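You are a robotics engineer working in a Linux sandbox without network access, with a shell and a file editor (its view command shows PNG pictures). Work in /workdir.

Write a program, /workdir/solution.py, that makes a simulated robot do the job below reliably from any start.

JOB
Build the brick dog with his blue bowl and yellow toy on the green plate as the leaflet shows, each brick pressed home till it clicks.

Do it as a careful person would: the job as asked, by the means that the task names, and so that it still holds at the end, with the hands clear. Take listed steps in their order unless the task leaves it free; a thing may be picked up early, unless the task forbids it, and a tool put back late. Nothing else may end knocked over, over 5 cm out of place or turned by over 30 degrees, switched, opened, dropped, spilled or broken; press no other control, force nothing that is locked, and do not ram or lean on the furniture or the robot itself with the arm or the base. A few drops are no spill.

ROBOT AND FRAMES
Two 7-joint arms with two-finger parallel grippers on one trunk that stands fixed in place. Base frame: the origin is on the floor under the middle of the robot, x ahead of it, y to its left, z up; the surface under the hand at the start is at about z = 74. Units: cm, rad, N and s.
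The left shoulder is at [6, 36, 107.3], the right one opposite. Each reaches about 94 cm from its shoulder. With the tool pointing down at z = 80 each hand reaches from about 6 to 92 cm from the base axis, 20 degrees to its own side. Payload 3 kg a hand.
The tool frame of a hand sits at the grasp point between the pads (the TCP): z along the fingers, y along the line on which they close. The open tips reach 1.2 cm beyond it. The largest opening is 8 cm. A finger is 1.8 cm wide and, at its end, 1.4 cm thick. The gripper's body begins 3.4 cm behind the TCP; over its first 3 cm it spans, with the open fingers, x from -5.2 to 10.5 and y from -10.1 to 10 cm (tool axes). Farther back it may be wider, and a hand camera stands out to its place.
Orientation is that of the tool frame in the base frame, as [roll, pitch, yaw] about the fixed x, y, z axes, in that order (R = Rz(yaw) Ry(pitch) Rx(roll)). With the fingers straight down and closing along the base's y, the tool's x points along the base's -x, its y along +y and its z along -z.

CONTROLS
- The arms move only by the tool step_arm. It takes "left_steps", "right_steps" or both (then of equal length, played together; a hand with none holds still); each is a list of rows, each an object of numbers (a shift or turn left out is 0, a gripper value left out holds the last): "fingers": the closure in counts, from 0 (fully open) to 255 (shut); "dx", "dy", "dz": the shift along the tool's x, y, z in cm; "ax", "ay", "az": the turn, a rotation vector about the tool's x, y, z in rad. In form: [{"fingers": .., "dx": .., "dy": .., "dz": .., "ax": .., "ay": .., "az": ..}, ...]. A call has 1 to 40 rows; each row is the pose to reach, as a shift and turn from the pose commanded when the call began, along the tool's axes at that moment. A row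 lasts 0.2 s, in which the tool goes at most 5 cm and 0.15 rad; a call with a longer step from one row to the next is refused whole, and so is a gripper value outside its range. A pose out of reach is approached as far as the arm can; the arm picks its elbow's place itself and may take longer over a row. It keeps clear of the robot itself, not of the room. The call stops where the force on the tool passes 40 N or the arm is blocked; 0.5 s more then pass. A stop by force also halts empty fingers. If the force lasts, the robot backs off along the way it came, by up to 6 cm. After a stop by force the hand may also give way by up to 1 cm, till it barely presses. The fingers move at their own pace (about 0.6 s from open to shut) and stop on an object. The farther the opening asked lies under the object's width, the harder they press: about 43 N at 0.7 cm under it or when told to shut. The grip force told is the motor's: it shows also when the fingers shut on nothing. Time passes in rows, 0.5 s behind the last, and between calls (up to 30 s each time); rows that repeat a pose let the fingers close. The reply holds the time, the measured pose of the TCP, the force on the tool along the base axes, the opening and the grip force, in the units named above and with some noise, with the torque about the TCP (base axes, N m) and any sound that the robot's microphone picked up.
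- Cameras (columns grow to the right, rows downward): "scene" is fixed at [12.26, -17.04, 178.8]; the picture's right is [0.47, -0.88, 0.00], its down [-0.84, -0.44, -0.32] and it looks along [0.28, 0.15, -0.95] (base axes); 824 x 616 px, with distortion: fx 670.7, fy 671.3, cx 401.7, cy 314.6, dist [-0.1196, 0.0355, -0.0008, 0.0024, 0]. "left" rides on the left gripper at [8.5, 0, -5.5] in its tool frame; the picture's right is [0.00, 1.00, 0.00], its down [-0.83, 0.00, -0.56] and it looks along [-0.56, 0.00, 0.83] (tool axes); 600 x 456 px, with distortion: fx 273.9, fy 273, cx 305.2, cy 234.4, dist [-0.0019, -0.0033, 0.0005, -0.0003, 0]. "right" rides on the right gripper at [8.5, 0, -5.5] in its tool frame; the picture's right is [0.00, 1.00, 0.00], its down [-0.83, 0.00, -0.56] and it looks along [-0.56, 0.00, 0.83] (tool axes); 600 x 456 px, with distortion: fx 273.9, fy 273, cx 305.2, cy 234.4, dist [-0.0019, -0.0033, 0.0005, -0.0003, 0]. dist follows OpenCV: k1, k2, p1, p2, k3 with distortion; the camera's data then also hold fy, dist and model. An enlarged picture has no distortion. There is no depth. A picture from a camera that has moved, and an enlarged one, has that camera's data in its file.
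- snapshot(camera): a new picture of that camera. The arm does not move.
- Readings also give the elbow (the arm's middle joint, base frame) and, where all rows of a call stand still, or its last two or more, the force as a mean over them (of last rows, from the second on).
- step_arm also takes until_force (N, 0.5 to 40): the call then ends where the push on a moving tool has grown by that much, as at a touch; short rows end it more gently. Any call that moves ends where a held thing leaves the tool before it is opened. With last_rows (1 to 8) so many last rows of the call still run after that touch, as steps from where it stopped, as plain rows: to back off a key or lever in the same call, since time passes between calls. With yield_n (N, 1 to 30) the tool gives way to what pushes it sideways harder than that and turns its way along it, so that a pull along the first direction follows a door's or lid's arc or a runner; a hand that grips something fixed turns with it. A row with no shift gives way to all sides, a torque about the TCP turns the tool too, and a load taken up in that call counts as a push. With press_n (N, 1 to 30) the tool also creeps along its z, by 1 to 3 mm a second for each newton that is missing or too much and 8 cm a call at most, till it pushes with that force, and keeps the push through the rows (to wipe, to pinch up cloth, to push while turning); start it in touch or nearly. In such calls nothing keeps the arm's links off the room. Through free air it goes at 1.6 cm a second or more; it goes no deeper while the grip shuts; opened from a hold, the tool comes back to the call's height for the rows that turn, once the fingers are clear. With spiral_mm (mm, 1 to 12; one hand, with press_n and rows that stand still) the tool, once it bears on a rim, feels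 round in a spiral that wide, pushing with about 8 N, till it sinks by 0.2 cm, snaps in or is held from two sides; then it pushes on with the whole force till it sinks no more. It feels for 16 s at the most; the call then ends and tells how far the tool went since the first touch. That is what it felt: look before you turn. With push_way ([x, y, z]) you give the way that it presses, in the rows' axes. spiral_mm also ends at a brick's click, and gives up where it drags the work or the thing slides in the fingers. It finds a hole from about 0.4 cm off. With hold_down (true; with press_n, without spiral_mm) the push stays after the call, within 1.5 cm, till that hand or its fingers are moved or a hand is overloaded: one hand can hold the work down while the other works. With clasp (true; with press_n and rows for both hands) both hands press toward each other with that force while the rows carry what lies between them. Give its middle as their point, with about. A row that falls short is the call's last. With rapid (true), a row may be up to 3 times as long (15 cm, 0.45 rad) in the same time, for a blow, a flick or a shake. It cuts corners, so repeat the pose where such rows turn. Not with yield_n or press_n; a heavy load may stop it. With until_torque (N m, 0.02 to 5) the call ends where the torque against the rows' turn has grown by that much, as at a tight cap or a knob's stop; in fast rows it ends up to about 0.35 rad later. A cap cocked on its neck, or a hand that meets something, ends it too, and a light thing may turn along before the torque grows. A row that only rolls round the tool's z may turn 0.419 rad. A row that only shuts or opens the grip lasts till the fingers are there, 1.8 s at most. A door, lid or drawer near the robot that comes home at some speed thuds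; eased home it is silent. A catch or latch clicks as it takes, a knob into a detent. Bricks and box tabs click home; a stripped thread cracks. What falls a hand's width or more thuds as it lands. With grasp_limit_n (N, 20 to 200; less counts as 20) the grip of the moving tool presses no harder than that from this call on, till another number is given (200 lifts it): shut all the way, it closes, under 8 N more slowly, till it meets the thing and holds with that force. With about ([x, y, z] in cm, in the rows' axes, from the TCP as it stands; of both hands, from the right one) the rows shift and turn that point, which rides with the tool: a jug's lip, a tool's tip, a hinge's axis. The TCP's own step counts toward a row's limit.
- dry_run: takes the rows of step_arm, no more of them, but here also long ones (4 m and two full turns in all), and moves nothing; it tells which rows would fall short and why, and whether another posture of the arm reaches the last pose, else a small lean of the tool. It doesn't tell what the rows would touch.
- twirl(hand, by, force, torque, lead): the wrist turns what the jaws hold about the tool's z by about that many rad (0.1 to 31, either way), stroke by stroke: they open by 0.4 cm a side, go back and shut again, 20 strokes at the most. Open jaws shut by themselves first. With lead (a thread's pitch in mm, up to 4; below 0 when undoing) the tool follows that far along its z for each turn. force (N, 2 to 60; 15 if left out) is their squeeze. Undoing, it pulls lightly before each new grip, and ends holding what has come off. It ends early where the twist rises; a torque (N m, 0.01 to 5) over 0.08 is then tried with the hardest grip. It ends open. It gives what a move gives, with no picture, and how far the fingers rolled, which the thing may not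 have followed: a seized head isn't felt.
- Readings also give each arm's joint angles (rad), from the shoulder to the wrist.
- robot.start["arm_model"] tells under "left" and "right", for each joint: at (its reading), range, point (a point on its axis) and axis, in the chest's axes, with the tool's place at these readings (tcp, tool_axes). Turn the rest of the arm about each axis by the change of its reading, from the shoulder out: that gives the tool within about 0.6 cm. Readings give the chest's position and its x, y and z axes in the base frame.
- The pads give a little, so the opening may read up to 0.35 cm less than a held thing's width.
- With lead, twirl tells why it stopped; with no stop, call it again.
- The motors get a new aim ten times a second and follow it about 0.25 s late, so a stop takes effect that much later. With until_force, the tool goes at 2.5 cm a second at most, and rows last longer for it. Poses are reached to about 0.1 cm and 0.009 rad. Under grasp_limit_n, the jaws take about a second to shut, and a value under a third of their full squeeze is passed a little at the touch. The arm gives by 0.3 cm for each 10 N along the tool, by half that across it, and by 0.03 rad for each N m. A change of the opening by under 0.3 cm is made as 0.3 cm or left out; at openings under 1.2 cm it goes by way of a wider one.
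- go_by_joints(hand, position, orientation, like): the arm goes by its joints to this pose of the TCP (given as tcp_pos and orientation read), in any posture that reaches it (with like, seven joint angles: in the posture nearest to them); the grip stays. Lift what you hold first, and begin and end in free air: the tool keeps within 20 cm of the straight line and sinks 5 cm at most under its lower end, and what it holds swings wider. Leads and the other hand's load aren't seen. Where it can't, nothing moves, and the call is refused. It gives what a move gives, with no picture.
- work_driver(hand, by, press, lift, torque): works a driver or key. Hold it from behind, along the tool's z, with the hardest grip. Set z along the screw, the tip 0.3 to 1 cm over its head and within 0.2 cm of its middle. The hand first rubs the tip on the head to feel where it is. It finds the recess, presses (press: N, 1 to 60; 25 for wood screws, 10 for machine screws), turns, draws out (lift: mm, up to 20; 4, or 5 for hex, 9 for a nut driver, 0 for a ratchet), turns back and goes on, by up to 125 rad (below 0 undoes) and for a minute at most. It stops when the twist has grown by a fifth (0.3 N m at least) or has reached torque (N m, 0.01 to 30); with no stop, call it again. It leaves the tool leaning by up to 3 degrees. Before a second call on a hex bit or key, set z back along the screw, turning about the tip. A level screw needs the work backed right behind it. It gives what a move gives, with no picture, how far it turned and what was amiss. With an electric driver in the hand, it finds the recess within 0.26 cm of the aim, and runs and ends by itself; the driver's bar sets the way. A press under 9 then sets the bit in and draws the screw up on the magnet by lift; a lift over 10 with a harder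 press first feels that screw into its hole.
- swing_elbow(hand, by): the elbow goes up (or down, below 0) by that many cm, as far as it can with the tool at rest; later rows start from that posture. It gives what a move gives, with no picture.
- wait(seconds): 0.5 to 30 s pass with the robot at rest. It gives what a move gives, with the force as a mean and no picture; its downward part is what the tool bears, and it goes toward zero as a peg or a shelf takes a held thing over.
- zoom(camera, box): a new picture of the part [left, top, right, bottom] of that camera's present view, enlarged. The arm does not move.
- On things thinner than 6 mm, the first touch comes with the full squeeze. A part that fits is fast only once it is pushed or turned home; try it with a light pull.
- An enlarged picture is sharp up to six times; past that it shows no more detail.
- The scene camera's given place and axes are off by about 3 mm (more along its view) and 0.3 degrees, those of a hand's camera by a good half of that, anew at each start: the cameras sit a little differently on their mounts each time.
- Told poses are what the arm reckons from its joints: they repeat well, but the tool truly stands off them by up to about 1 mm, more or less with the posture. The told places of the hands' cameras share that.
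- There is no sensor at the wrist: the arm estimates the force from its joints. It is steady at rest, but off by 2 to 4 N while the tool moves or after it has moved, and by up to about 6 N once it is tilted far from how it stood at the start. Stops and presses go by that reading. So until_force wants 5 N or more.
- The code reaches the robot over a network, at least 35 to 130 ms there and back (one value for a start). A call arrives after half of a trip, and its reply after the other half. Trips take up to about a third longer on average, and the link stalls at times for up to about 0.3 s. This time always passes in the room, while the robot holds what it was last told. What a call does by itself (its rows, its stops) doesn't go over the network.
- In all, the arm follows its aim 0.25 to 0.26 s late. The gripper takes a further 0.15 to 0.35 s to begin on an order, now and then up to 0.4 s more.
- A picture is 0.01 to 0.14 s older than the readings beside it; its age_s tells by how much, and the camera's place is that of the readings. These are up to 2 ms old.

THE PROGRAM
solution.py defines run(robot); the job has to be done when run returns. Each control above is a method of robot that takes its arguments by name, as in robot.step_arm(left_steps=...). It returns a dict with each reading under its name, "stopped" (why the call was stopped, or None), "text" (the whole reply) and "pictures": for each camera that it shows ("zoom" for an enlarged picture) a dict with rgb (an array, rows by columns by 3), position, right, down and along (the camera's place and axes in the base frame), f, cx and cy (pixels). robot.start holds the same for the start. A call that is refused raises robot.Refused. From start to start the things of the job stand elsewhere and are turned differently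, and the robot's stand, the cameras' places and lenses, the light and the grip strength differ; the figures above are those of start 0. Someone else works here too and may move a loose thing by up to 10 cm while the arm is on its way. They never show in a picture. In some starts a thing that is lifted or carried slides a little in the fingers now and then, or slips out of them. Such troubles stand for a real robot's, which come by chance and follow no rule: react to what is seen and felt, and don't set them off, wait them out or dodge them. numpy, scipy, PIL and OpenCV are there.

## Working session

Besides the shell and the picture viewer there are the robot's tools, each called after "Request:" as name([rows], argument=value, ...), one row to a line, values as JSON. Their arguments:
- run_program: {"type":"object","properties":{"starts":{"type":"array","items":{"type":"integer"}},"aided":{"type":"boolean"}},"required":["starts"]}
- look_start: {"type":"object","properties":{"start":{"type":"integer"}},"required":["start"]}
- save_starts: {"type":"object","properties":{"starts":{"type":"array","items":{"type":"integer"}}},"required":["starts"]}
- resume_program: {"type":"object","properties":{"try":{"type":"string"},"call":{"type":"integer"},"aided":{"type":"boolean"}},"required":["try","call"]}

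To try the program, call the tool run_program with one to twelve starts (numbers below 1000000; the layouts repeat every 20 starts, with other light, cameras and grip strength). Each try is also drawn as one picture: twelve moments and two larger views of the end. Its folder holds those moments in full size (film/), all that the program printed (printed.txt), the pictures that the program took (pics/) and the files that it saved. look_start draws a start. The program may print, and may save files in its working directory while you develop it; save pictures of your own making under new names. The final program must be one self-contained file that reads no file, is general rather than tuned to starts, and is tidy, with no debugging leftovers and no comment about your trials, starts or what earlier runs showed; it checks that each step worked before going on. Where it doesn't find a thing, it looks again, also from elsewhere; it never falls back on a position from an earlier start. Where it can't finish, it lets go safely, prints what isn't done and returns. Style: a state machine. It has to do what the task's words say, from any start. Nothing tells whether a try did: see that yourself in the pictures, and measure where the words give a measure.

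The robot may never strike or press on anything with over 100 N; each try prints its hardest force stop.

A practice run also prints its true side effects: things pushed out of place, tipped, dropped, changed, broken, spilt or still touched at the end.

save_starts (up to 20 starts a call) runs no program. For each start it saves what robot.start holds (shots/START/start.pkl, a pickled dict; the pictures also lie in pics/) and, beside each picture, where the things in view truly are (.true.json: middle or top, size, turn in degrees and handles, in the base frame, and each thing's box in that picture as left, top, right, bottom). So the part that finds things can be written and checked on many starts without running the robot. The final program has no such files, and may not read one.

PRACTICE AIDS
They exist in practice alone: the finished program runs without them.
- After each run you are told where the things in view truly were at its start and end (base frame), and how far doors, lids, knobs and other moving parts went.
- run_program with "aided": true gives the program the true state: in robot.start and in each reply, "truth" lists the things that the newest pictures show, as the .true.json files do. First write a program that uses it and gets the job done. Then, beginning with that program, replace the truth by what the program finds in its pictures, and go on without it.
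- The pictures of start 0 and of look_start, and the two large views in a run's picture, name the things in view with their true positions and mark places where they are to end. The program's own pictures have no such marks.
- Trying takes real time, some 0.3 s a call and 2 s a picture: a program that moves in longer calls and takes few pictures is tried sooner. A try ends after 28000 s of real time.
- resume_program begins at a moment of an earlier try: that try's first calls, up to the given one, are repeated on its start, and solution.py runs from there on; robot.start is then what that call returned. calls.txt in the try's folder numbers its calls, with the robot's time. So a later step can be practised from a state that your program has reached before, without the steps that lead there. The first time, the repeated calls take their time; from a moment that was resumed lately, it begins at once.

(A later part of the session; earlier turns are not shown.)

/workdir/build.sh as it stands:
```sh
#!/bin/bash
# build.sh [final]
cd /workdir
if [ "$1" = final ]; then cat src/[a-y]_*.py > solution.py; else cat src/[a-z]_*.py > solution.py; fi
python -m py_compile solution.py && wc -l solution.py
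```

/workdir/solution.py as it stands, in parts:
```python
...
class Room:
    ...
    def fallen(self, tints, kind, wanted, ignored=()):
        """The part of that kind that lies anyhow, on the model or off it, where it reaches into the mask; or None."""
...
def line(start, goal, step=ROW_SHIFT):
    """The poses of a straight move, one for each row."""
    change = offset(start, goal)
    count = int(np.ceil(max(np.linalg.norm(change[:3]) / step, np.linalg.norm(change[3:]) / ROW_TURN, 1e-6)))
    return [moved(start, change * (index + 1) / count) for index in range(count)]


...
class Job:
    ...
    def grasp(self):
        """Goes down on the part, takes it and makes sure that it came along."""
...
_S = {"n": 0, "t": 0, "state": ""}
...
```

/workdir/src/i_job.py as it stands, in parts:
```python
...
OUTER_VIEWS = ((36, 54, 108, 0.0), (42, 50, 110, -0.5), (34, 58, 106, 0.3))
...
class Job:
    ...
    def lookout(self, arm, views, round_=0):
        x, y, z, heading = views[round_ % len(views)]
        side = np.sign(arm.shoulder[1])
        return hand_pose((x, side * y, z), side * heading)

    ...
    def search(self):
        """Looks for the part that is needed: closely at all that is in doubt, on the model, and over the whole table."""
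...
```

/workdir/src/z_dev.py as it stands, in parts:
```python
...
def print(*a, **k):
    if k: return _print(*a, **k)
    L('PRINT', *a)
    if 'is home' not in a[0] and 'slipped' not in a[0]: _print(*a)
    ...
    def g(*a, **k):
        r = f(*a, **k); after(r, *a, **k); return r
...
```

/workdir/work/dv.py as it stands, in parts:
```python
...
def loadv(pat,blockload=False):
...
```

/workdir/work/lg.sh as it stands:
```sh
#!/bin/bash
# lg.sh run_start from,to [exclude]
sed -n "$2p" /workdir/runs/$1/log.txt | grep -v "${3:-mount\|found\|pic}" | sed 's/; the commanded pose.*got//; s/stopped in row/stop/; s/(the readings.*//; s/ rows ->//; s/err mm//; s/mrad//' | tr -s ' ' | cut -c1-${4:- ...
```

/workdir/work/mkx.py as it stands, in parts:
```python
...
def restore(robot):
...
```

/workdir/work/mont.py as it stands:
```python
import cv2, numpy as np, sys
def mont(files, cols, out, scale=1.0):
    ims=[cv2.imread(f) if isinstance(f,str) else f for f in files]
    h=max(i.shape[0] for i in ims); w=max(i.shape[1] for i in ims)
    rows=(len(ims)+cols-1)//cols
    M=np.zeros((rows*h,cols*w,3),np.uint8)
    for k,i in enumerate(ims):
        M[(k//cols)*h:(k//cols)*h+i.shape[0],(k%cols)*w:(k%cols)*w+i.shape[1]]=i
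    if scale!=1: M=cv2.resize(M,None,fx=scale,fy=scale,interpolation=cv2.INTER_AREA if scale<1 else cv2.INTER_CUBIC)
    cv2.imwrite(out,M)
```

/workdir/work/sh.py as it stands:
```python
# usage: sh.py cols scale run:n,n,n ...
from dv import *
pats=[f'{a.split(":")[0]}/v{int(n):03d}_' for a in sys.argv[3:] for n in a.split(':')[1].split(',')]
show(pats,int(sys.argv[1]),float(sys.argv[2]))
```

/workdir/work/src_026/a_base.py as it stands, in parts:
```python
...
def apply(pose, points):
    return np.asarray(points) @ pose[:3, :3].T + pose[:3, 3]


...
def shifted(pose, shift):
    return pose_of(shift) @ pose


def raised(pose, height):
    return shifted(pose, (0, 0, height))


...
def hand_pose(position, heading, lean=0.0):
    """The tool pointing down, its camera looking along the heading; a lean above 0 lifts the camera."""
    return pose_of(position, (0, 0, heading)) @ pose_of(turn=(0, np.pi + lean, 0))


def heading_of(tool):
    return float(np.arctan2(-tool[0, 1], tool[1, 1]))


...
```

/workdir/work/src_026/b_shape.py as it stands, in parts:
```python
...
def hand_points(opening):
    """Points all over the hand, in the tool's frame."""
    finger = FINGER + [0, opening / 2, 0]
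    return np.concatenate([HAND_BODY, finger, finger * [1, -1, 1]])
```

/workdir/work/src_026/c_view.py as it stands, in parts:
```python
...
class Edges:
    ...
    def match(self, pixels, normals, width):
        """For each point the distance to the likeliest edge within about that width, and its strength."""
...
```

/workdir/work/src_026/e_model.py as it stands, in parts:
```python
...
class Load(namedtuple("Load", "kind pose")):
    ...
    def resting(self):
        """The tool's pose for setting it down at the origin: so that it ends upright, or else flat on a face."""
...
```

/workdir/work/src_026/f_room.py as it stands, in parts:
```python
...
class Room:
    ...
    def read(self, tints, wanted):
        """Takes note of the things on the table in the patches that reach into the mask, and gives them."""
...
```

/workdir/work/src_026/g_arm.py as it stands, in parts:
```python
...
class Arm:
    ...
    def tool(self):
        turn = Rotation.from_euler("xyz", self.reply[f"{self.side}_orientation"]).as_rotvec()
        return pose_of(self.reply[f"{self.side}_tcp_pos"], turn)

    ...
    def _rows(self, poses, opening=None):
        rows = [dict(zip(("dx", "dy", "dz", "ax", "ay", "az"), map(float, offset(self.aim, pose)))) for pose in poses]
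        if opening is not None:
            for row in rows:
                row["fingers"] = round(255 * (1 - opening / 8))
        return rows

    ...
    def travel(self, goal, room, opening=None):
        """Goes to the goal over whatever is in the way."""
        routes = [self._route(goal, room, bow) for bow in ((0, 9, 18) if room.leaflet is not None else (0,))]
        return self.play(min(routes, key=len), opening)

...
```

```bash
cd /workdir; cat > work/x7.py <<'E'
def run(robot):
    job=restore(robot); out=open("probe.txt","w",buffering=1)
    def P(*a): print(*a,file=out)
    arm=job.arms[1]
    def st(tag): P(tag,np.round(arm.tool[:3,3],1),"h%.0f"%np.degrees(heading_of(arm.tool)),arm.reply["right_joint angles"],arm.reply["right_elbow"],arm.reply["stopped"])
    def dry(tag,poses): P("  dry",tag,robot.dry_run(right_steps=arm._rows(poses))["text"][:420].replace("\n"," "))
    st("start"); P("left",robot.start["left_joint angles"],robot.start["left_elbow"])
    dry("down",[raised(arm.aim,-4),raised(arm.aim,-7)])
    dry("up",[raised(arm.aim,4),raised(arm.aim,8)])
    goal=hand_pose((33.93,-32.88,82.86),np.radians(105))
    ok=arm.travel(goal,job.room); st("turned %s"%ok); P(arm.reply["text"][:600])
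    ok=arm.travel(job.lookout(arm,OUTER_VIEWS),job.room); st("away %s"%ok); P(arm.reply["text"][:700])
    if not ok:
        dry("up",[raised(arm.aim,4),raised(arm.aim,8)])
        dry("out",[shifted(arm.aim,(4,0,0)),shifted(arm.aim,(8,0,0))])
        r=robot.swing_elbow(hand="right",by=15); arm.reply=r; st("swung"); P(r["text"][:400]); arm.aim=arm.tool
        dry("down",[raised(arm.aim,-4),raised(arm.aim,-7)])
        ok=arm.travel(job.lookout(arm,OUTER_VIEWS),job.room); st("away %s"%ok); P(arm.reply["text"][:400])
    r=robot.swing_elbow(hand="right",by=15); arm.reply=r; st("swung"); P(r["text"][:400]); arm.aim=arm.tool
    for h in (-75,15,105):
        ok=arm.travel(hand_pose((33.93,-32.88,82.86),np.radians(h)),job.room); st("h %s"%ok)
        dry("down",[raised(arm.aim,-4),raised(arm.aim,-7)])
        ok=arm.travel(job.lookout(arm,OUTER_VIEWS),job.room); st("away %s"%ok)
    print("done")
E
grep -n "pic v" runs/026_start8/log.txt | awk '$2>347 && $2<349'; python work/mkx.py work/x7.py 026_start8/v$(grep "pic v" runs/026_start8/log.txt | awk '$1>347 && $1<349' | head -1 | sed 's/.*pic v//; s/_.*//')
```

```text
518: 347.9     pic v110_7_APPROACH
519: 347.9     pic v111_7_APPROACH_z
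2133 solution.py
```

Request:
resume_program(try="026_start8", call=284)

```text
start 8: the program ran to its end; ended at 378 s after 17 calls; force stops 0; side effects: none; picture: runs/027_start8/film.png
truly, at the start (base frame, cm): green base plate middle [42.0, -13.4, 74.5], turned -92.0 degrees; white two-by-two brick middle [44.8, -37.4, 75.2], turned -160.0 degrees; white two-by-two brick middle [59.6, -38.6, 75.2], turned 132.0 degrees; blue two-by-two brick middle [32.3, -55.9, 75.2], turned 26.0 degrees; yellow two-by-two brick middle [52.3, -5.8, 75.2], turned -98.0 degrees; brown two-by-eight building plate middle [56.2, -22.1, 74.5], turned 114.0 degrees; orange two-by-two building plate middle [51.6, 11.2, 74.5], turned 62.0 degrees; brown two-by-four brick middle [30.6, -20.2, 75.2], turned 48.0 degrees; white two-by-two brick middle [33.8, -32.7, 75.2], turned 15.0 degrees; brown two-by-two brick middle [34.5, 1.9, 75.2], turned -164.0 degrees; black two-by-two building plate middle [34.5, 30.0, 74.5], turned -118.0 degrees; red two-by-two building plate middle [52.2, -49.6, 74.5], turned -32.0 degrees; brown one-by-two brick middle [54.5, 3.7, 75.2], turned 171.0 degrees; beige two-by-three brick middle [38.5, 14.2, 75.2], turned 82.0 degrees; white one-by-two building plate middle [46.2, -47.5, 74.5], turned 176.0 degrees; black one-by-two building plate middle [30.9, 14.3, 74.5], turned -38.0 degrees
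truly, at the end (base frame, cm): green base plate middle [42.0, -13.4, 74.5], turned -91.0 degrees; white two-by-two brick middle [42.0, -7.0, 75.8], turned -91.0 degrees; white two-by-two brick middle [41.9, -16.6, 75.8], turned 179.0 degrees; blue two-by-two brick middle [45.0, -21.5, 75.8], turned 89.0 degrees; yellow two-by-two brick middle [38.6, -21.4, 75.8], turned -91.0 degrees; brown two-by-eight building plate middle [42.0, -11.8, 77.1], turned -91.0 degrees; orange two-by-two building plate middle [45.0, -21.5, 77.1], turned 179.0 degrees; brown two-by-four brick middle [42.0, -8.6, 78.4], turned 89.0 degrees; white two-by-two brick middle [33.8, -32.7, 75.2], turned 15.0 degrees; brown two-by-two brick middle [34.5, 1.9, 75.2], turned -164.0 degrees; black two-by-two building plate middle [34.5, 30.0, 74.5], turned -118.0 degrees; red two-by-two building plate middle [52.2, -49.6, 74.5], turned -32.0 degrees; brown one-by-two brick middle [54.5, 3.7, 75.2], turned 171.0 degrees; beige two-by-three brick middle [38.5, 14.2, 75.2], turned 82.0 degrees; white one-by-two building plate middle [46.2, -47.5, 74.5], turned 176.0 degrees; black one-by-two building plate middle [30.9, 14.3, 74.5], turned -38.0 degrees
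done
```

```bash
cd /workdir; cat runs/027_start8/probe.txt
```

```text
start [ 34.  -32.7  82.9] h-75 [-2.143, 0.213, 2.011, 3.033, -0.773, 0.279, 1.941] [10.5, -42.8, 138.9] None
left [-0.29, -0.653, -0.23, 2.644, -0.152, 1.143, -0.41] [-6.8, 34.09, 137.29]
  dry down right hand would fall short: row 1, 2 (row 1: the arm would meet the robot's body; short by 2.8 cm and 0.0 rad; another posture of the arm reaches the last pose)
  dry up every row is in reach
turned True [ 34.  -32.8  82.9] h105 [-2.105, 0.232, 1.948, 3.03, -0.843, 0.291, -1.164] [10.41, -43.6, 138.8] None
t: 354.5
left_tcp_pos: [35.88, 54.01, 107.97]
left_orientation: [-3.14, -0.002, -3.142]
left_wrist_force: [0.6, 1.7, -0.1]
left_wrist_torque: [-0.12, 0.15, 0.12]
left_opening: 4.09
left_finger_force: 0.1
left_joint angles: [-0.29, -0.653, -0.23, 2.644, -0.152, 1.143, -0.41]
left_elbow: [-6.8, 34.09, 137.29]
right_tcp_pos: [33.96, -32.85, 82.86]
right_orientation: [3.142, -0.002, -1.306]
right_wrist_force: [-0.8, 0.7, 1.2]
right_wrist_torque: [-0.02, -0.04, -0.23]
right_opening: 4.77
right_finger_force: 0.1
right_joint angles: [-2.105, 0.232, 1.948, 3.03, -0.843, 0.291, -1.164]
right_elbow: [10
away True [ 36. -54. 108.] h0 [-2.56, 1.098, 2.246, 2.583, -0.773, 1.475, 0.15] [-12.0, -55.52, 126.3] None
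t: 358.1
left_tcp_pos: [35.88, 54.0, 107.98]
left_orientation: [-3.14, -0.002, -3.142]
left_wrist_force: [-0.5, 1.9, 0.5]
left_wrist_torque: [-0.22, 0.03, 0.11]
left_opening: 4.09
left_finger_force: 0.0
left_joint angles: [-0.29, -0.653, -0.23, 2.644, -0.152, 1.143, -0.41]
left_elbow: [-6.8, 34.09, 137.29]
right_tcp_pos: [35.95, -53.98, 108.0]
right_orientation: [3.142, 0.005, -3.138]
right_wrist_force: [-0.4, -0.9, -1.2]
right_wrist_torque: [0.11, 0.04, -0.05]
right_opening: 4.77
right_finger_force: 0.1
right_joint angles: [-2.56, 1.098, 2.246, 2.583, -0.773, 1.475, 0.15]
right_elbow: [-12.0, -55.52, 126.3]
right joints allow a turn about the tool's z of: [2.094, -4.014]
chest position: [-0
swung [ 36. -54. 108.] h0 [-2.857, 0.85, 2.429, 2.616, -0.539, 1.278, -0.07] [-11.31, -46.7, 132.81] None
t: 359.3
left_tcp_pos: [35.88, 54.04, 107.96]
left_orientation: [-3.14, -0.002, -3.142]
left_wrist_force: [-1.0, -0.9, -0.1]
left_wrist_torque: [0.15, -0.11, -0.15]
left_opening: 4.09
left_finger_force: 0.0
left_joint angles: [-0.29, -0.653, -0.23, 2.644, -0.152, 1.143, -0.41]
left_elbow: [-6.8, 34.09, 137.29]
right_tcp_pos: [35.99, -53.98, 108.01]
right_orientation: [3.142, 0.004, -3.136]
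right_w
h True [ 34.  -32.8  82.9] h-75 [-2.084, 0.241, 1.923, 3.026, -0.846, 0.304, 1.983] [10.39, -43.91, 138.71] None
  dry down right hand would fall short: row 1, 2 (row 1: the arm would meet the robot's body; short by 2.9 cm and 0.0 rad; another posture of the arm reaches the last pose)
away True [ 36. -54. 108.] h-0 [-2.464, 1.196, 2.208, 2.564, -0.843, 1.569, 0.227] [-11.41, -58.5, 123.42] None
h True [ 33.9 -32.9  82.9] h15 [-2.117, 0.229, 1.963, 3.032, -0.813, 0.293, 0.387] [10.38, -43.41, 138.81] None
  dry down right hand would fall short: row 1, 2 (row 1: the arm would meet the robot's body; short by 3.0 cm and 0.0 rad; another posture of the arm reaches the last pose)
away True [ 36.  -54.1 108. ] h-0 [-2.524, 1.131, 2.231, 2.574, -0.801, 1.51, 0.18] [-11.81, -56.6, 125.31] None
h False [ 34.9 -42.3  91.6] h55 [-2.442, 0.923, 1.993, 2.948, -1.033, 1.018, -0.475] [-6.81, -56.69, 129.09] None
  dry down every row is in reach
away True [ 36. -54. 108.] h0 [-2.559, 1.093, 2.244, 2.58, -0.771, 1.477, 0.152] [-11.9, -55.51, 126.38] None
```

```bash
cd /workdir
cat > work/x8.py <<'E'
def run(robot):
    job=Job(robot); _S["job"]=job; _S["state"]="X"; out=open("probe.txt","w",buffering=1)
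    def P(*a): print(*a,file=out)
    arm=job.arms[1]
    def st(tag): P(tag,np.round(arm.tool[:3,3],1),"h%.0f"%np.degrees(heading_of(arm.tool)),np.round(arm.reply["right_joint angles"],2),arm.reply["stopped"] or "")
    def dry(tag,poses): P("     dry",tag,robot.dry_run(right_steps=arm._rows(poses))["text"][:200].replace("\n"," ").replace("right hand would fall short","SHORT"))
    park=job.lookout(arm,OUTER_VIEWS)
    job.arms[0].travel(job.lookout(job.arms[0],OUTER_VIEWS),job.room)
    arm.travel(park,job.room); st("rest"); rest=arm.reply["right_joint angles"]
    for r,b,h in [(28,0.1,-1.4),(28,0.1,1.7),(26,0.5,0),(26,-0.5,0),(24,0,0),(22,0.3,0.5)]:
        way=np.array([np.cos(b),np.sin(b),0])
        tool=hand_pose(np.r_[arm.shoulder,75.85]+r*way,b+h)
        P("target r",r,"b",b,"h",h)
        ok=arm.travel(shifted(raised(tool,7),(33-r)*way),job.room); st("  out %s"%ok)
        dry("diag",line(arm.aim,raised(tool,3),2)+line(raised(tool,3),tool,1))
        ok=arm.travel(raised(tool,7),job.room); st("  over %s"%ok)
        dry("down",line(arm.aim,tool,1.5))
        ok=arm.travel(park,job.room); st("  park %s"%ok)
        t=arm.reply["t"]
        try:
            arm.reply=robot.go_by_joints(hand="right",position=[float(v) for v in park[:3,3]],orientation=[float(v) for v in Rotation.from_matrix(park[:3,:3]).as_euler("xyz")],like=rest)
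            arm.aim=park
            st("  joints %.1fs"%(arm.reply["t"]-t))
        except robot.Refused as e: P("  refused",e)
    print("done")
E
./build.sh; cat work/x8.py >> solution.py
```

```text
2133 solution.py
```

Request:
run_program(starts=[8])

```text
start 8: the program ran to its end; ended at 79 s after 38 calls; force stops 0; side effects: none; picture: runs/028_start8/film.png
truly, at the start (base frame, cm): green base plate middle [42.0, -13.4, 74.5], turned -92.0 degrees; white two-by-two brick middle [44.8, -37.4, 75.2], turned -160.0 degrees; white two-by-two brick middle [59.6, -38.6, 75.2], turned 132.0 degrees; blue two-by-two brick middle [32.3, -55.9, 75.2], turned 26.0 degrees; yellow two-by-two brick middle [52.3, -5.8, 75.2], turned -98.0 degrees; brown two-by-eight building plate middle [56.2, -22.1, 74.5], turned 114.0 degrees; orange two-by-two building plate middle [51.6, 11.2, 74.5], turned 62.0 degrees; brown two-by-four brick middle [30.6, -20.2, 75.2], turned 48.0 degrees; white two-by-two brick middle [33.8, -32.7, 75.2], turned 15.0 degrees; brown two-by-two brick middle [34.5, 1.9, 75.2], turned -164.0 degrees; black two-by-two building plate middle [34.5, 30.0, 74.5], turned -118.0 degrees; red two-by-two building plate middle [52.2, -49.6, 74.5], turned -32.0 degrees; brown one-by-two brick middle [54.5, 3.7, 75.2], turned 171.0 degrees; beige two-by-three brick middle [38.5, 14.2, 75.2], turned 82.0 degrees; white one-by-two building plate middle [46.2, -47.5, 74.5], turned 176.0 degrees; black one-by-two building plate middle [30.9, 14.3, 74.5], turned -38.0 degrees
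truly, at the end (base frame, cm): green base plate middle [42.0, -13.4, 74.5], turned -92.0 degrees; white two-by-two brick middle [44.8, -37.4, 75.2], turned -160.0 degrees; white two-by-two brick middle [59.6, -38.6, 75.2], turned 132.0 degrees; blue two-by-two brick middle [32.3, -55.9, 75.2], turned 26.0 degrees; yellow two-by-two brick middle [52.3, -5.8, 75.2], turned -98.0 degrees; brown two-by-eight building plate middle [56.2, -22.1, 74.5], turned 114.0 degrees; orange two-by-two building plate middle [51.6, 11.2, 74.5], turned 62.0 degrees; brown two-by-four brick middle [30.6, -20.2, 75.2], turned 48.0 degrees; white two-by-two brick middle [33.8, -32.7, 75.2], turned 15.0 degrees; brown two-by-two brick middle [34.5, 1.9, 75.2], turned -164.0 degrees; black two-by-two building plate middle [34.5, 30.0, 74.5], turned -118.0 degrees; red two-by-two building plate middle [52.2, -49.6, 74.5], turned -32.0 degrees; brown one-by-two brick middle [54.5, 3.7, 75.2], turned 171.0 degrees; beige two-by-three brick middle [38.5, 14.2, 75.2], turned 82.0 degrees; white one-by-two building plate middle [46.2, -47.5, 74.5], turned 176.0 degrees; black one-by-two building plate middle [30.9, 14.3, 74.5], turned -38.0 degrees
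done
```

```bash
cd /workdir; cat runs/028_start8/probe.txt | cut -c1-230
```

```text
rest [ 35.9 -54.  108. ] h0 [-0.28 -0.65 -0.24  2.65 -0.16  1.14 -0.4 ] 
target r 28 b 0.1 h -1.4
  out True [ 38.9 -32.7  82.9] h-75 [-0.32 -0.03  0.44  2.94  0.04  0.23  1.38] 
     dry diag every row is in reach
  over True [ 33.9 -33.2  82.9] h-75 [-1.05 -0.6   1.56  2.97  1.31  0.62  0.55] 
     dry down every row is in reach
  park True [ 36.  -54.1 108. ] h-0 [-1.08 -0.71  0.48  2.63  0.33  1.18 -0.83] 
  joints 2.1s [ 36. -54. 108.] h0 [-0.27 -0.65 -0.24  2.64 -0.16  1.14 -0.4 ] 
target r 28 b 0.1 h 1.7
  out True [ 38.8 -32.7  82.8] h103 [ 0.41 -0.03 -0.32  2.94 -0.04  0.22 -1.67] 
     dry diag every row is in reach
  over True [ 33.8 -33.2  82.9] h103 [-0.83 -0.24  1.22  3.03  0.88  0.3  -2.28] 
     dry down every row is in reach
  park True [ 36.  -54.1 108. ] h0 [-1.43 -0.88  0.76  2.6   0.58  1.31 -1.06] 
  joints 2.6s [ 36. -54. 108.] h-0 [-0.27 -0.65 -0.24  2.64 -0.16  1.14 -0.4 ] 
target r 26 b 0.5 h 0
  out True [ 34.9 -20.2  82.8] h29 [ 0.26 -0.03  0.25  2.94  0.03  0.23 -0.01] 
     dry diag every row is in reach
  over True [ 28.8 -23.5  82.8] h28 [-0.53 -0.55  1.47  3.03  1.29  0.56 -0.82] 
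     dry down every row is in reach
  park True [ 36.  -54.  108.1] h0 [-1.65 -1.08  0.89  2.58  0.76  1.47 -1.23] 
  joints 3.0s [ 36. -54. 108.] h-0 [-0.28 -0.65 -0.24  2.64 -0.16  1.14 -0.4 ] 
target r 26 b -0.5 h 0
  out True [ 34.9 -51.8  82.8] h-29 [-0.32 -0.02 -0.19  2.94 -0.01  0.22  0.  ] 
     dry diag every row is in reach
  over True [ 28.9 -48.4  82.9] h-29 [-1.52 -0.55  1.46  3.03  1.3   0.57 -0.83] 
     dry down every row is in reach
  park True [ 36. -54. 108.] h-0 [-1.73 -1.16  0.92  2.57  0.83  1.54 -1.29] 
  joints 3.2s [ 36. -54. 108.] h-0 [-0.27 -0.65 -0.24  2.64 -0.16  1.14 -0.4 ] 
target r 24 b 0 h 0
  out True [ 39.  -36.   82.8] h0 [-0.05 -0.02  0.06  2.94  0.    0.23 -0.  ] 
     dry diag every row is in reach
  over False [ 31.5 -36.   82.9] h-0 [-1.03 -0.77  1.54  3.04  1.44  0.78 -0.88] 
     dry down every row is in reach
  park False [ 31.7 -36.   84.1] h-0 [-1.   -1.26  1.61  3.03  1.57  1.26 -0.88] 
  joints 3.8s [ 36. -54. 108.] h0 [-0.27 -0.65 -0.24  2.64 -0.16  1.14 -0.41] 
target r 22 b 0.3 h 0.5
  out True [ 37.4 -26.2  82.9] h46 [ 0.26 -0.03  0.04  2.94  0.    0.23 -0.5 ] 
     dry diag every row is in reach
  over False [ 30.3 -28.5  82.8] h46 [-0.74 -0.85  1.57  3.03  1.47  0.86 -1.39] 
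     dry down every row is in reach
  park False [ 30.5 -28.5  83.8] h46 [-0.71 -1.19  1.61  3.03  1.56  1.19 -1.39] 
  joints 3.8s [ 36. -54. 108.] h-0 [-0.28 -0.65 -0.24  2.64 -0.16  1.14 -0.4 ] 
```

```bash
cd /workdir; cat > work/slips.py <<'E'
import glob,re,sys
for d in sorted(sum([glob.glob('/workdir/runs/%s_start*'%r) for r in sys.argv[1:]],[])):
    L=open(d+'/log.txt').read().split('\n'); st=''; tg=0; zg=None
    for i,l in enumerate(L):
        m=re.match(r' *([\d.]+) ([A-Z_]+) (\d+) (.*)',l)
        if m and m.group(2)!='PRINT': st=m.group(2); kind=m.group(4)
        if st=='GRASP' and ' 1 rows' in l: tg=float(l.split()[0]); zg=re.search(r'\[(.*?)\]',l).group(1).split()
        if 'left the tool' in l:
            t=float(l.split()[0]); g=re.search(r'-> \[(.*?)\].*err mm\[(.*?)\]',l)
            e=[float(x)/10 for x in g.group(2).split()]
            print(d.split('/')[-1],i+1,st,kind,'dt %.1f'%(t-tg),'from',zg[:2],'goal',g.group(1).split(),'left %.1f'%sum(x*x for x in e[:2])**.5,'dz %.1f'%-e[2],re.search(r'row \d+',l).group(0),l.split()[2],re.search(r' o ([\d.]+)',l).group(1))
E
python work/slips.py 010 014 016 025 026
```

```text
010_start1 536 CARRY red 2x2 plate dt 3.1 from ['44.53', '-64.55'] goal ['38.45', '-23.4', '86.36'] left 27.0 dz -7.0 row 4 12 0.0
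010_start1 701 CARRY white 1x2 plate dt 3.3 from ['49.51', '-47.86'] goal ['48.65', '-20.03', '88.35'] left 15.7 dz -8.8 row 5 11 0.0
014_start17 442 CARRY brown 2x4 brick dt 3.5 from ['49.51', '-1.73'] goal ['46.09', '-17.61', '84.97'] left 6.8 dz -4.5 row 7 12 0.0
014_start2 759 CARRY black 1x2 plate dt 2.5 from ['39.67', '23.77'] goal ['40.85', '-25.29', '89.06'] left 41.1 dz -9.6 row 3 14 0.0
014_start7 553 CARRY red 2x2 plate dt 3.3 from ['44.19', '-46.72'] goal ['60.65', '-7.31', '86.53'] left 22.0 dz -7.3 row 6 13 0.0
016_start11 179 CARRY yellow 2x2 brick dt 3.7 from ['28.91', '-0.38'] goal ['50.12', '-33.71', '82.44'] left 16.7 dz -2.5 row 7 12 0.0
016_start11 556 GRASP black 2x2 plate dt 1.2 from ['31.6', '6.19'] goal ['31.57', '6.19', '79.34'] left 0.1 dz 0.1 row 4 4 0.0
016_start11 627 CARRY red 2x2 plate dt 3.2 from ['54.8', '-46.73'] goal ['44.99', '-30.86', '86.45'] left 2.8 dz -1.7 row 5 6 0.0
016_start15 325 CARRY brown 2x8 plate dt 3.5 from ['60.08', '-43.08'] goal ['40.02', '-19.18', '84.01'] left 11.3 dz -4.7 row 6 10 0.0
016_start6 95 ALIGN white 2x2 brick dt 6.8 from ['32.78', '-19.71'] goal ['40.96', '-14.03', '79.57'] left 0.0 dz -0.0 row 4 4 2.07
016_start9 868 CARRY black 1x2 brick dt 3.9 from ['54.92', '34.9'] goal ['55.79', '-0.89', '91.43'] left 6.8 dz -4.1 row 9 11 0.0
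```

```bash
cd /workdir; grep -n -B4 "slipped" runs/026_start1[01]/log.txt | grep -v "DROP" | grep -A4 "left the\|o 0.0" | grep -v "pic\|PRINT\|^--" | sed 's/runs.026_//; s/log.txt//' | tr -s ' ' | cut -c1-250 | tail -30; grep -n -B3 "slipped" runs/026_start11/log.txt | grep -v pic | tr -s ' ' | cut -c1-260 | head -24
```

```text
start10/-513- 337.6 r 1 rows -> [ 66.95 -19.65 83.74] h105 err mm[-0. -0.3 -0.2] mrad[-4 -2 1] F [-0.8, -0.7, -0.2] o 0.0 
start10/-630- 450.9 CARRY 7 white 2x2 brick
start10/-631- 453.1 r 7 rows -> [ 64.23 -13.35 83.51] h106 err mm[ 0.6 -0.5 0.7] mrad[ 2 -2 -1] F [0.8, 1.0, 0.8] o 3.08 
start10/-633- 456.3 r 1 rows -> [ 66.37 -27.06 83.51] h106 err mm[-0.7 0.2 -0.4] mrad[ 2 -2 -2] F [-0.3, 1.1, 0.3] o 0.0 
start10/-782- 590.1 CARRY 8 brown 2x2 brick
start10/-783- 592.6 r 9 rows -> [ 67.65 -11.4 86.99] h62 err mm[-0.5 -0.6 0.1] mrad[ 3 0 -2] F [-0.1, 2.2, -0.6] o 3.08 
start10/-785- 596.0 r 1 rows -> [ 58.18 -12.24 86.99] h62 err mm[ 0.5 -0. -0. ] mrad[ 3 0 -2] F [1.9, 2.1, 1.4] o 0.0 
start10/-902- 698.3 CARRY 9 black 2x2 plate
start10/-903- 700.8 r 9 rows -> [61.79 -9.16 83.06] h103 err mm[ 0.3 -0.1 -0. ] mrad[ 2 -2 -4] F [0.4, 1.8, 1.3] o 3.08 
start10/-905- 703.7 r 1 rows -> [59.02 -6.19 83.06] h103 err mm[-0.4 -0.3 -0.3] mrad[ 2 -2 -4] F [0.8, -1.2, 0.1] o 0.0 
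start10/-1011- 802.8 CARRY 10 red 2x2 plate
start10/-1012- 806.2 r 13 rows -> [ 71.52 -23.68 85.19] h79 err mm[ 2. 0.3 -0.1] mrad[-4 0 6] F [-1.1, 0.6, 0.0] o 3.08 
start10/-1014- 809.4 r 1 rows -> [ 58.21 -15.56 85.19] h79 err mm[-0.6 0.2 0. ] mrad[ 4 0 -1] F [0.9, 0.0, 1.8] o 0.0 
start10/-1177- 932.4 CARRY 12 beige 2x3 brick
start10/-1178- 935.7 r 12 rows -> [68.5 -8.48 88.11] h100 err mm[0.4 0. 1.1] mrad[ 3 -3 -3] F [-0.1, -0.1, 0.3] o 3.08 
start10/-1180- 938.9 r 1 rows -> [ 61.25 -23.07 88.11] h100 err mm[-0.4 0. -0.2] mrad[-2 0 4] F [0.0, 1.2, 0.8] o 0.0 
start10/-1313-1022.3 GRASP 14 black 1x2 plate
start10/-1314-1024.1 l 3 rows -> [59.99 22.66 78.34] h-73 err mm[-0.2 0.1 0.1] mrad[ 4 0 -1] F [0.2, 0.7, 0.5] o 3.16 
start11/-516- 343.3 r 1 rows -> [ 40.57 -33.2 84.24] h9 err mm[-0.4 0.5 0. ] mrad[-2 -2 1] F [-1.3, -0.8, 1.0] o 0.0 
start11/-588- 396.9 load mm[-1.2 -0. -2.6] mrad[0 0 0] sup 0.78 in hand [ 0.12 -0. 1.6 ]
start11/-713- 478.4 r 1 rows -> [ 40.96 -32.64 84.48] h8 err mm[-0.6 -0.8 0.5] mrad[ 2 -2 1] F [0.7, 0.5, -0.9] o 0.0 
start11/-816- 562.9 CARRY 12 beige 2x3 brick
start11/-817- 567.7 r 19 rows -> [ 46.18 -28.94 83.93] h5 err mm[-0.9 -0.1 -0.1] mrad[ 2 0 -2] F [1.0, 0.1, 1.5] o 3.1 
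start11/-819- 571.1 r 1 rows -> [ 44.19 -29.37 83.93] h5 err mm[-0.3 -0.2 0.1] mrad[ 2 2 -4] F [0.8, -0.6, 0.6] o 0.0 
start11/-846- 597.2 load mm[-0.9 0.2 -0.7] mrad[1 0 0] sup 0.78 in hand [ 0.09 -0.02 -0.13]
start11/-847- 597.2 CARRY 12 beige 2x3 brick
start11/-1099- 832.3 r 1 rows -> [ 51.43 -29.18 88.66] h-22 err mm[ 0.3 -0.1 0.7] mrad[ 1 0 -1] F [0.1, -1.4, -0.5] o 0.0 
start11/-1193- 902.5 CARRY 16 black 1x2 brick
start11/-1194- 905.2 r 8 rows -> [ 39.48 -26.8 87.31] h35 err mm[ 0.4 -0.1 0.5] mrad[-2 0 -4] F [0.4, -2.1, -1.0] o 3.12 
start11/-1196- 908.8 r 1 rows -> [ 43.19 -28.49 87.31] h35 err mm[ 0. -0.5 -0.3] mrad[-2 -2 -4] F [-1.1, -1.3, 0.9] o 0.0 
177- 105.0 load mm[ 0.1 0.1 -0.8] mrad[1 0 0] sup 0.93 in hand [-0.01 0.01 1.94]
178- 105.0 mount [ 8.53 -0.15 -5.66] [-470. -468. 1520.]
179- 105.0 CARRY 2 yellow 2x2 brick
180: 105.0 PRINT The yellow 2x2 brick has slipped out of the fingers.
--
514- 340.2 r 14 rows -> [ 34.24 -42.68 84.24] h9 err mm[-0.3 -0.7 0.4] mrad[-4 4 1] F [0.6, 0.3, -1.0] o 3.12 
515- 340.2 DROP brown 2x2 brick at [-4.7 -5.2 10.3] speed 11
516- 343.3 r 1 rows -> [ 40.57 -33.2 84.24] h9 err mm[-0.4 0.5 0. ] mrad[-2 -2 1] F [-1.3, -0.8, 1.0] o 0.0 
517: 343.3 PRINT The brown 2x2 brick has slipped out of the fingers.
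--
588- 396.9 load mm[-1.2 -0. -2.6] mrad[0 0 0] sup 0.78 in hand [ 0.12 -0. 1.6 ]
589- 396.9 mount [ 8.56 -0.16 -5.75] [-472. -469. 1519.]
590- 396.9 CARRY 9 black 2x2 plate
591: 396.9 PRINT The black 2x2 plate has slipped out of the fingers.
--
711- 475.0 r 15 rows -> [ 43.11 -33.34 84.48] h8 err mm[ 1.3 0.4 -0.9] mrad[ 4 -2 1] F [-0.4, -0.9, -1.3] o 3.08 
712- 475.0 DROP brown 1x2 brick at [-0.3 -1.6 10.5] speed 2
713- 478.4 r 1 rows -> [ 40.96 -32.64 84.48] h8 err mm[-0.6 -0.8 0.5] mrad[ 2 -2 1] F [0.7, 0.5, -0.9] o 0.0 
714: 478.4 PRINT The brown 1x2 brick has slipped out of the fingers.
--
817- 567.7 r 19 rows -> [ 46.18 -28.94 83.93] h5 err mm[-0.9 -0.1 -0.1] mrad[ 2 0 -2] F [1.0, 0.1, 1.5] o 3.1 
818- 567.7 DROP beige 2x3 brick at [3.4 1.7 9.9] speed 2
819- 571.1 r 1 rows -> [ 44.19 -29.37 83.93] h5 err mm[-0.3 -0.2 0.1] mrad[ 2 2 -4] F [0.8, -0.6, 0.6] o 0.0 
820: 571.1 PRINT The beige 2x3 brick has slipped out of the fingers.
```

```bash
cd /workdir; sed -n 454,500p runs/026_start1/log.txt | grep "pic" | awk '{printf "%s ",$3}'; echo; sed -n 324,370p runs/026_start6/log.txt | grep "pic" | awk '{printf "%s ",$3}'; work/lg.sh 026_start1 455,470 "mount\|found\|pic" 150;  work/lg.sh 026_start6 325,345 "mount\|found\|pic" 150
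```

```text
v100_5_RECOVER v101_5_RECOVER_z v102_5_RECOVER_z v103_5_SEARCH v104_5_SEARCH_z v105_5_SEARCH v106_5_SEARCH_z v107_5_SEARCH v108_5_SEARCH_z v109_5_APPROACH v110_5_APPROACH_z 
v074_5_RECOVER v075_5_RECOVER_z v076_5_RECOVER_z v077_5_APPROACH v078_5_APPROACH_z v079_5_APPROACH_z v080_5_APPROACH_z v081_5_APPROACH v082_5_APPROACH_z v083_5_APPROACH_z v084_5_RECOVER v085_5_SCAN v086_5_SCAN_z  307.8 r 1 [ 46.09 -30.43 80.81] h39 [ 0.3 -0.3 0.2] [-4 -3 -2] F [0.4, 1.9, -0.4] o 0.0 
 307.8 PRINT The brown 2x8 plate has slipped out of the fingers.
 307.8 RECOVER 5 brown 2x8 plate
 309.7 r 6 [ 46.08 -30.45 92. ] h39 [0.1 0.6 0.2] [-2 2 -2] F [1.3, 0.9, -2.2] o 0.0 
 309.7 + brown 1x2 brick [35.97 -32.79 74.78 y46.9] 0.59 TUMBLED up[0.63 0.78 0. ] 
 309.7 + brown 1x2 brick [38.09 -28.83 74.78 y146.2] 0.53 TUMBLED up[ 0.75 -0.66 -0. ] 
 309.7 fallen? brown 2x8 plate floors [75.7] ('[39.94 -27.75 75.00 y49.8]', 'up[ 0.07 -0.2 0.98]', '0.89')
 309.7 + brown 2x8 plate [39.94 -27.75 75.00 y49.8] 0.89 TUMBLED up[ 0.07 -0.2 0.98] 
 309.7 + black 1x2 plate [58.61 8.58 74.00 y11.3] 0.83 
 309.7 CHOOSE 5 brown 2x8 plate
 309.7 SEARCH 5 brown 2x8 plate
 329.1 r 5 [ 38.82 -30.59 86. ] h68 [-0.3 -0.5 -0.6] [ 0 0 -1] F [0.4, 0.9, -0.4] o 0.0 
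 205.0 r 1 [ 43.92 -13.72 81.97] h18 [-0.3 -0.3 0.2] [-1 -2 0] F [-1.5, 0.3, -2.0] o 0.0 
 205.0 PRINT The brown 2x8 plate has slipped out of the fingers.
 205.0 RECOVER 5 brown 2x8 plate
 206.8 r 6 [ 43.94 -13.73 92. ] h18 [ 0.2 -0.5 -0.4] [-1 -2 0] F [-0.7, -0.7, -1.3] o 0.0 
 206.8 + lump [5.21 2.91] [35.00 -13.76 74.00 y0.0] 0.00 
 206.8 fallen? brown 2x8 plate floors [74.] ('[37.86 -15.29 78.91 y-174.8]', 'up[-0.04 1. 0.07]', '0.64')
 206.8 + brown 2x8 plate [37.86 -15.29 78.91 y-174.8] 0.64 TUMBLED up[-0.04 1. 0.07] 
 206.8 + black 1x2 plate [48.12 10.53 74.00 y5.9] 0.88 
 206.8 CHOOSE 5 brown 2x8 plate
 206.8 plan right brown 2x8 plate cost 40.8 ready False cpu 0.0
 206.8 APPROACH 5 brown 2x8 plate
 221.1 r 4 [ 35.93 -15.21 88.24] h2 [ 0.2 -0.1 -0.2] [-4 -2 2] F [-0.7, 0.7, -2.4] o 2.58 
 221.1 + brown 1x2 brick [35.38 -14.62 74.79 y38.8] 0.69 TUMBLED up[-0.04 1. 0. ] 
 221.1 + black 1x2 plate [48.18 10.60 74.00 y5.9] 0.81 
```

```bash
cd /workdir/work; sed -n 272,290p ../runs/026_start16/log.txt | grep pic | awk '{printf "%s ",$3}'; sed -n 1091,1104p ../runs/026_start8/log.txt | grep pic | awk '{printf "%s ",$3}'; python sh.py 3 0.85 026_start1:100,101,104 026_start6:74,75,86
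```

```text
v063_4_RECOVER v064_4_SCAN v065_4_SCAN_z v066_4_SEARCH v067_4_SEARCH_z v207_14_RECOVER v208_14_SCAN v209_14_SCAN_z 
```

View /workdir/work/m0.png

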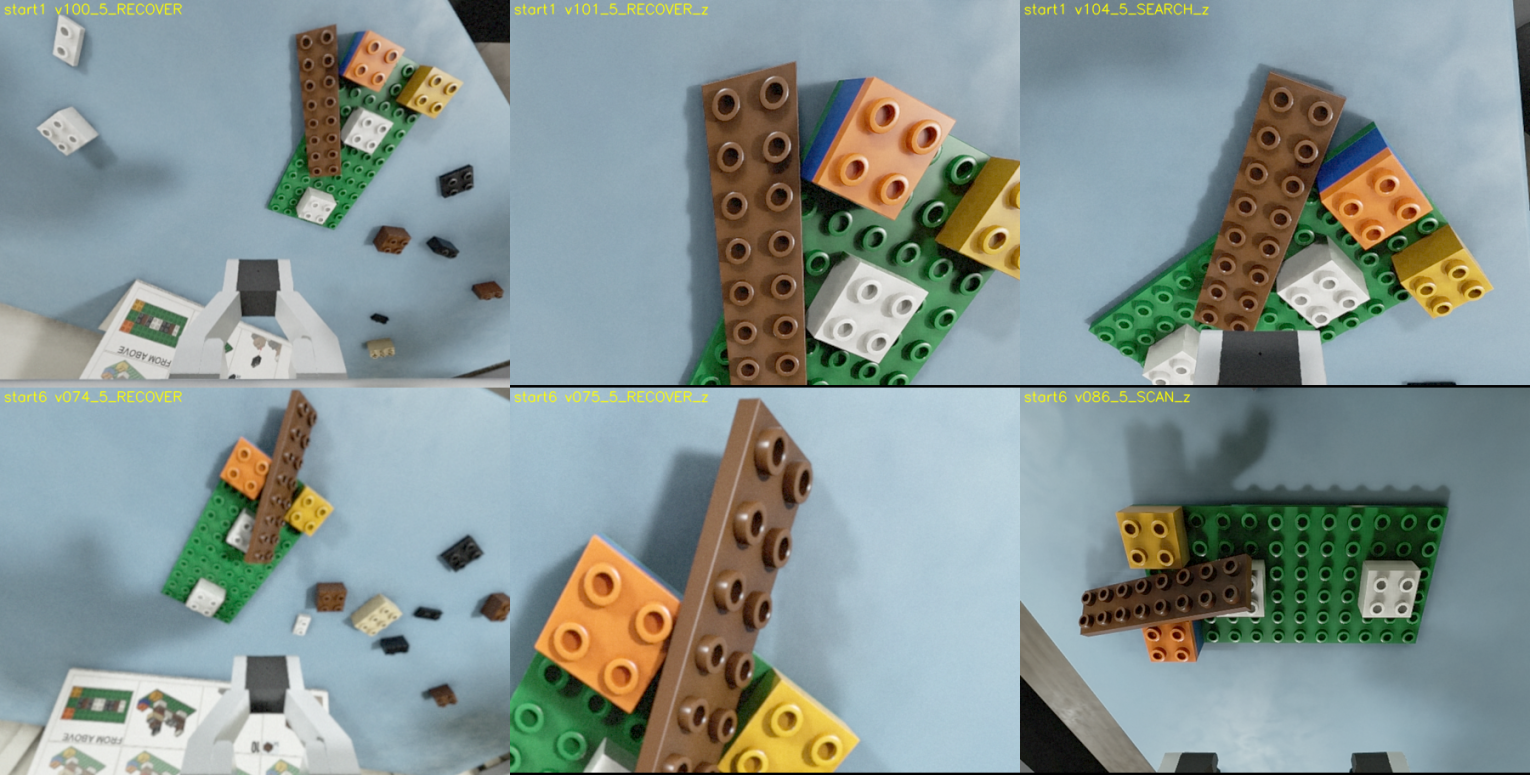

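```bash
cd /workdir/work; sed -n 1209,1260p ../runs/026_start3/log.txt | grep pic | awk '{printf "%s ",$3}'; sed -n 1195,1230p ../runs/026_start11/log.txt | grep pic | awk '{printf "%s ",$3}';  python sh.py 3 0.85 026_start16:65,67 026_start8:209,211 026_start11:231,233
```

```text
v231_15_RECOVER v232_15_SCAN v233_15_SCAN_z v234_15_SCAN v235_15_SCAN_z v236_15_SCAN v237_15_SCAN_z v238_15_SCAN v239_15_SCAN_z v240_15_SEARCH v241_15_SEARCH_z v242_15_SEARCH_z v243_15_APPROACH v244_15_APPROACH_z v228_16_RECOVER v229_16_SCAN v230_16_SCAN_z v231_16_APPROACH v232_16_APPROACH_z v233_16_APPROACH_z v234_16_APPROACH v235_16_APPROACH_z v236_16_RECOVER v237_16_SCAN 
```

View /workdir/work/m0.png

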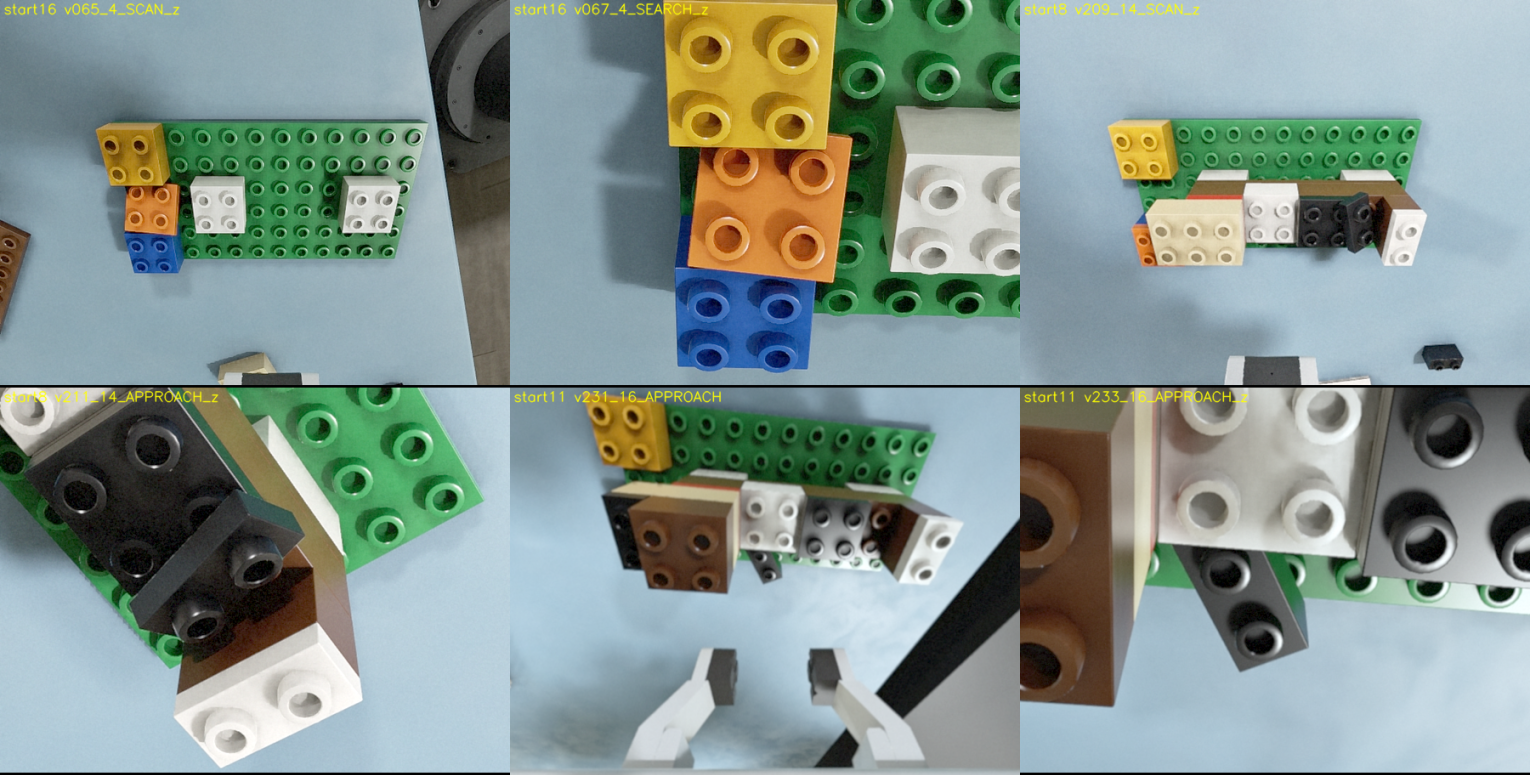

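```bash
cd /workdir/work; ./lg.sh 026_start3 1255,1290 "mount\|found" 170 | head -32; cat > t30.py <<'E'
from dv import *
v=loadv('026_start3/v245'); print(v.name); L=v.load; print(L.pose, L.rights_itself, L.tilt_left); r=L.resting(); print(r)
print('hand lowest',apply(r,hand_points(min(8,v.d['opening']+1.6)))[:,2].min())
E
python t30.py
```

```text
 924.6 pic v244_15_APPROACH_z
 924.6 + brown 2x2 brick [37.58 -27.81 75.57 y-39.9] 0.95 TUMBLED up[-0.64 -0.77 0. ] 
 924.6 fallen? brown 2x2 brick floors [74.] ('[37.58 -27.81 75.56 y-39.8]', 'up[-0.64 -0.77 0. ]', '0.95')
 924.6 GRASP 15 brown 2x2 brick
 934.1 r 5 [ 37.18 -28.29 82.39] h50 [0.2 0.1 0.1] [-2 5 -3] F [0.7, 1.1, -0.7] o 4.81 
 935.5 r 3 [ 37.18 -28.29 79.39] h50 [-0.4 -0.3 -0.4] [-2 -8 -5] F [2.3, -0.1, -0.3] o 4.81 
 937.5 r 7 [ 37.18 -28.29 76.39] h50 [-0.1 -0.6 -0. ] [ 4 1 -5] F [1.0, 0.5, -0.3] o 4.81 until
 939.0 r 1 [ 37.2 -28.3 76.39] h50 [-0.1 -0.2 -0. ] [ 3 1 -4] F [0.5, 0.3, 0.2] o 3.13 
 940.4 r 4 [ 37.18 -28.29 80.39] h50 [ 0.7 -0. -0.1] [-1 1 5] F [0.1, 1.3, -1.9] o 3.13 
 940.4 pic v245_15_GRASP_z
 940.4 load mm[-0.4 -0. 0.4] [ 0 0 -2] sup 0.94 in hand [-0.19 -0. 1.03]
 940.4 CARRY 15 brown 2x2 brick
 940.4 SET_DOWN 15 brown 2x2 brick
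 940.4 GIVE_UP 15 brown 2x2 brick
 940.4 PRINT Not done, since no free spot on the table. Still to go on: brown 2x2 brick, black 1x2 brick.
 940.4 SET_DOWN 15 brown 2x2 brick
 940.4 SET_DOWN 15 brown 2x2 brick
 940.4 SET_DOWN 15 brown 2x2 brick
 957.1 r 15 [ 37.17 -28.31 74. ] h50 [-10.4 0.2 -22. ] [1 1 4] F [0.0, 1.9, 2.5] o 3.13 stop 11 (right hand): the force on the tool changed by as much as was asked FALSE 
 958.3 r 1 [ 37.19 -28.26 76.43] h50 [ 0. 0.1 -0.1] [-2 0 0] F [0.8, 2.2, -0.3] o 4.12 
 959.6 r 3 [ 37.18 -28.26 83.44] h50 [ 0.4 -0.1 0.2] [-2 0 0] F [1.0, 0.6, -2.3] o 4.12 
 964.4 r 13 [ 36. -54. 108.] h-0 [-0.1 -1. 0.3] [-6 -3 -4] F [0.0, 1.3, 0.7] o 4.12 
start3 v245_15_GRASP_z
[[-0.408  0.     0.913 -0.237]
 [ 0.     1.     0.    -0.   ]
 [-0.913  0.    -0.408  1.006]
 [ 0.     0.     0.     1.   ]] True 0.3504896454726428
[[-0.697  0.    -0.717  1.262]
 [ 0.     1.     0.     0.   ]
 [ 0.717  0.    -0.697  1.376]
 [ 0.     0.     0.     1.   ]]
hand lowest -0.10550225323289841
```

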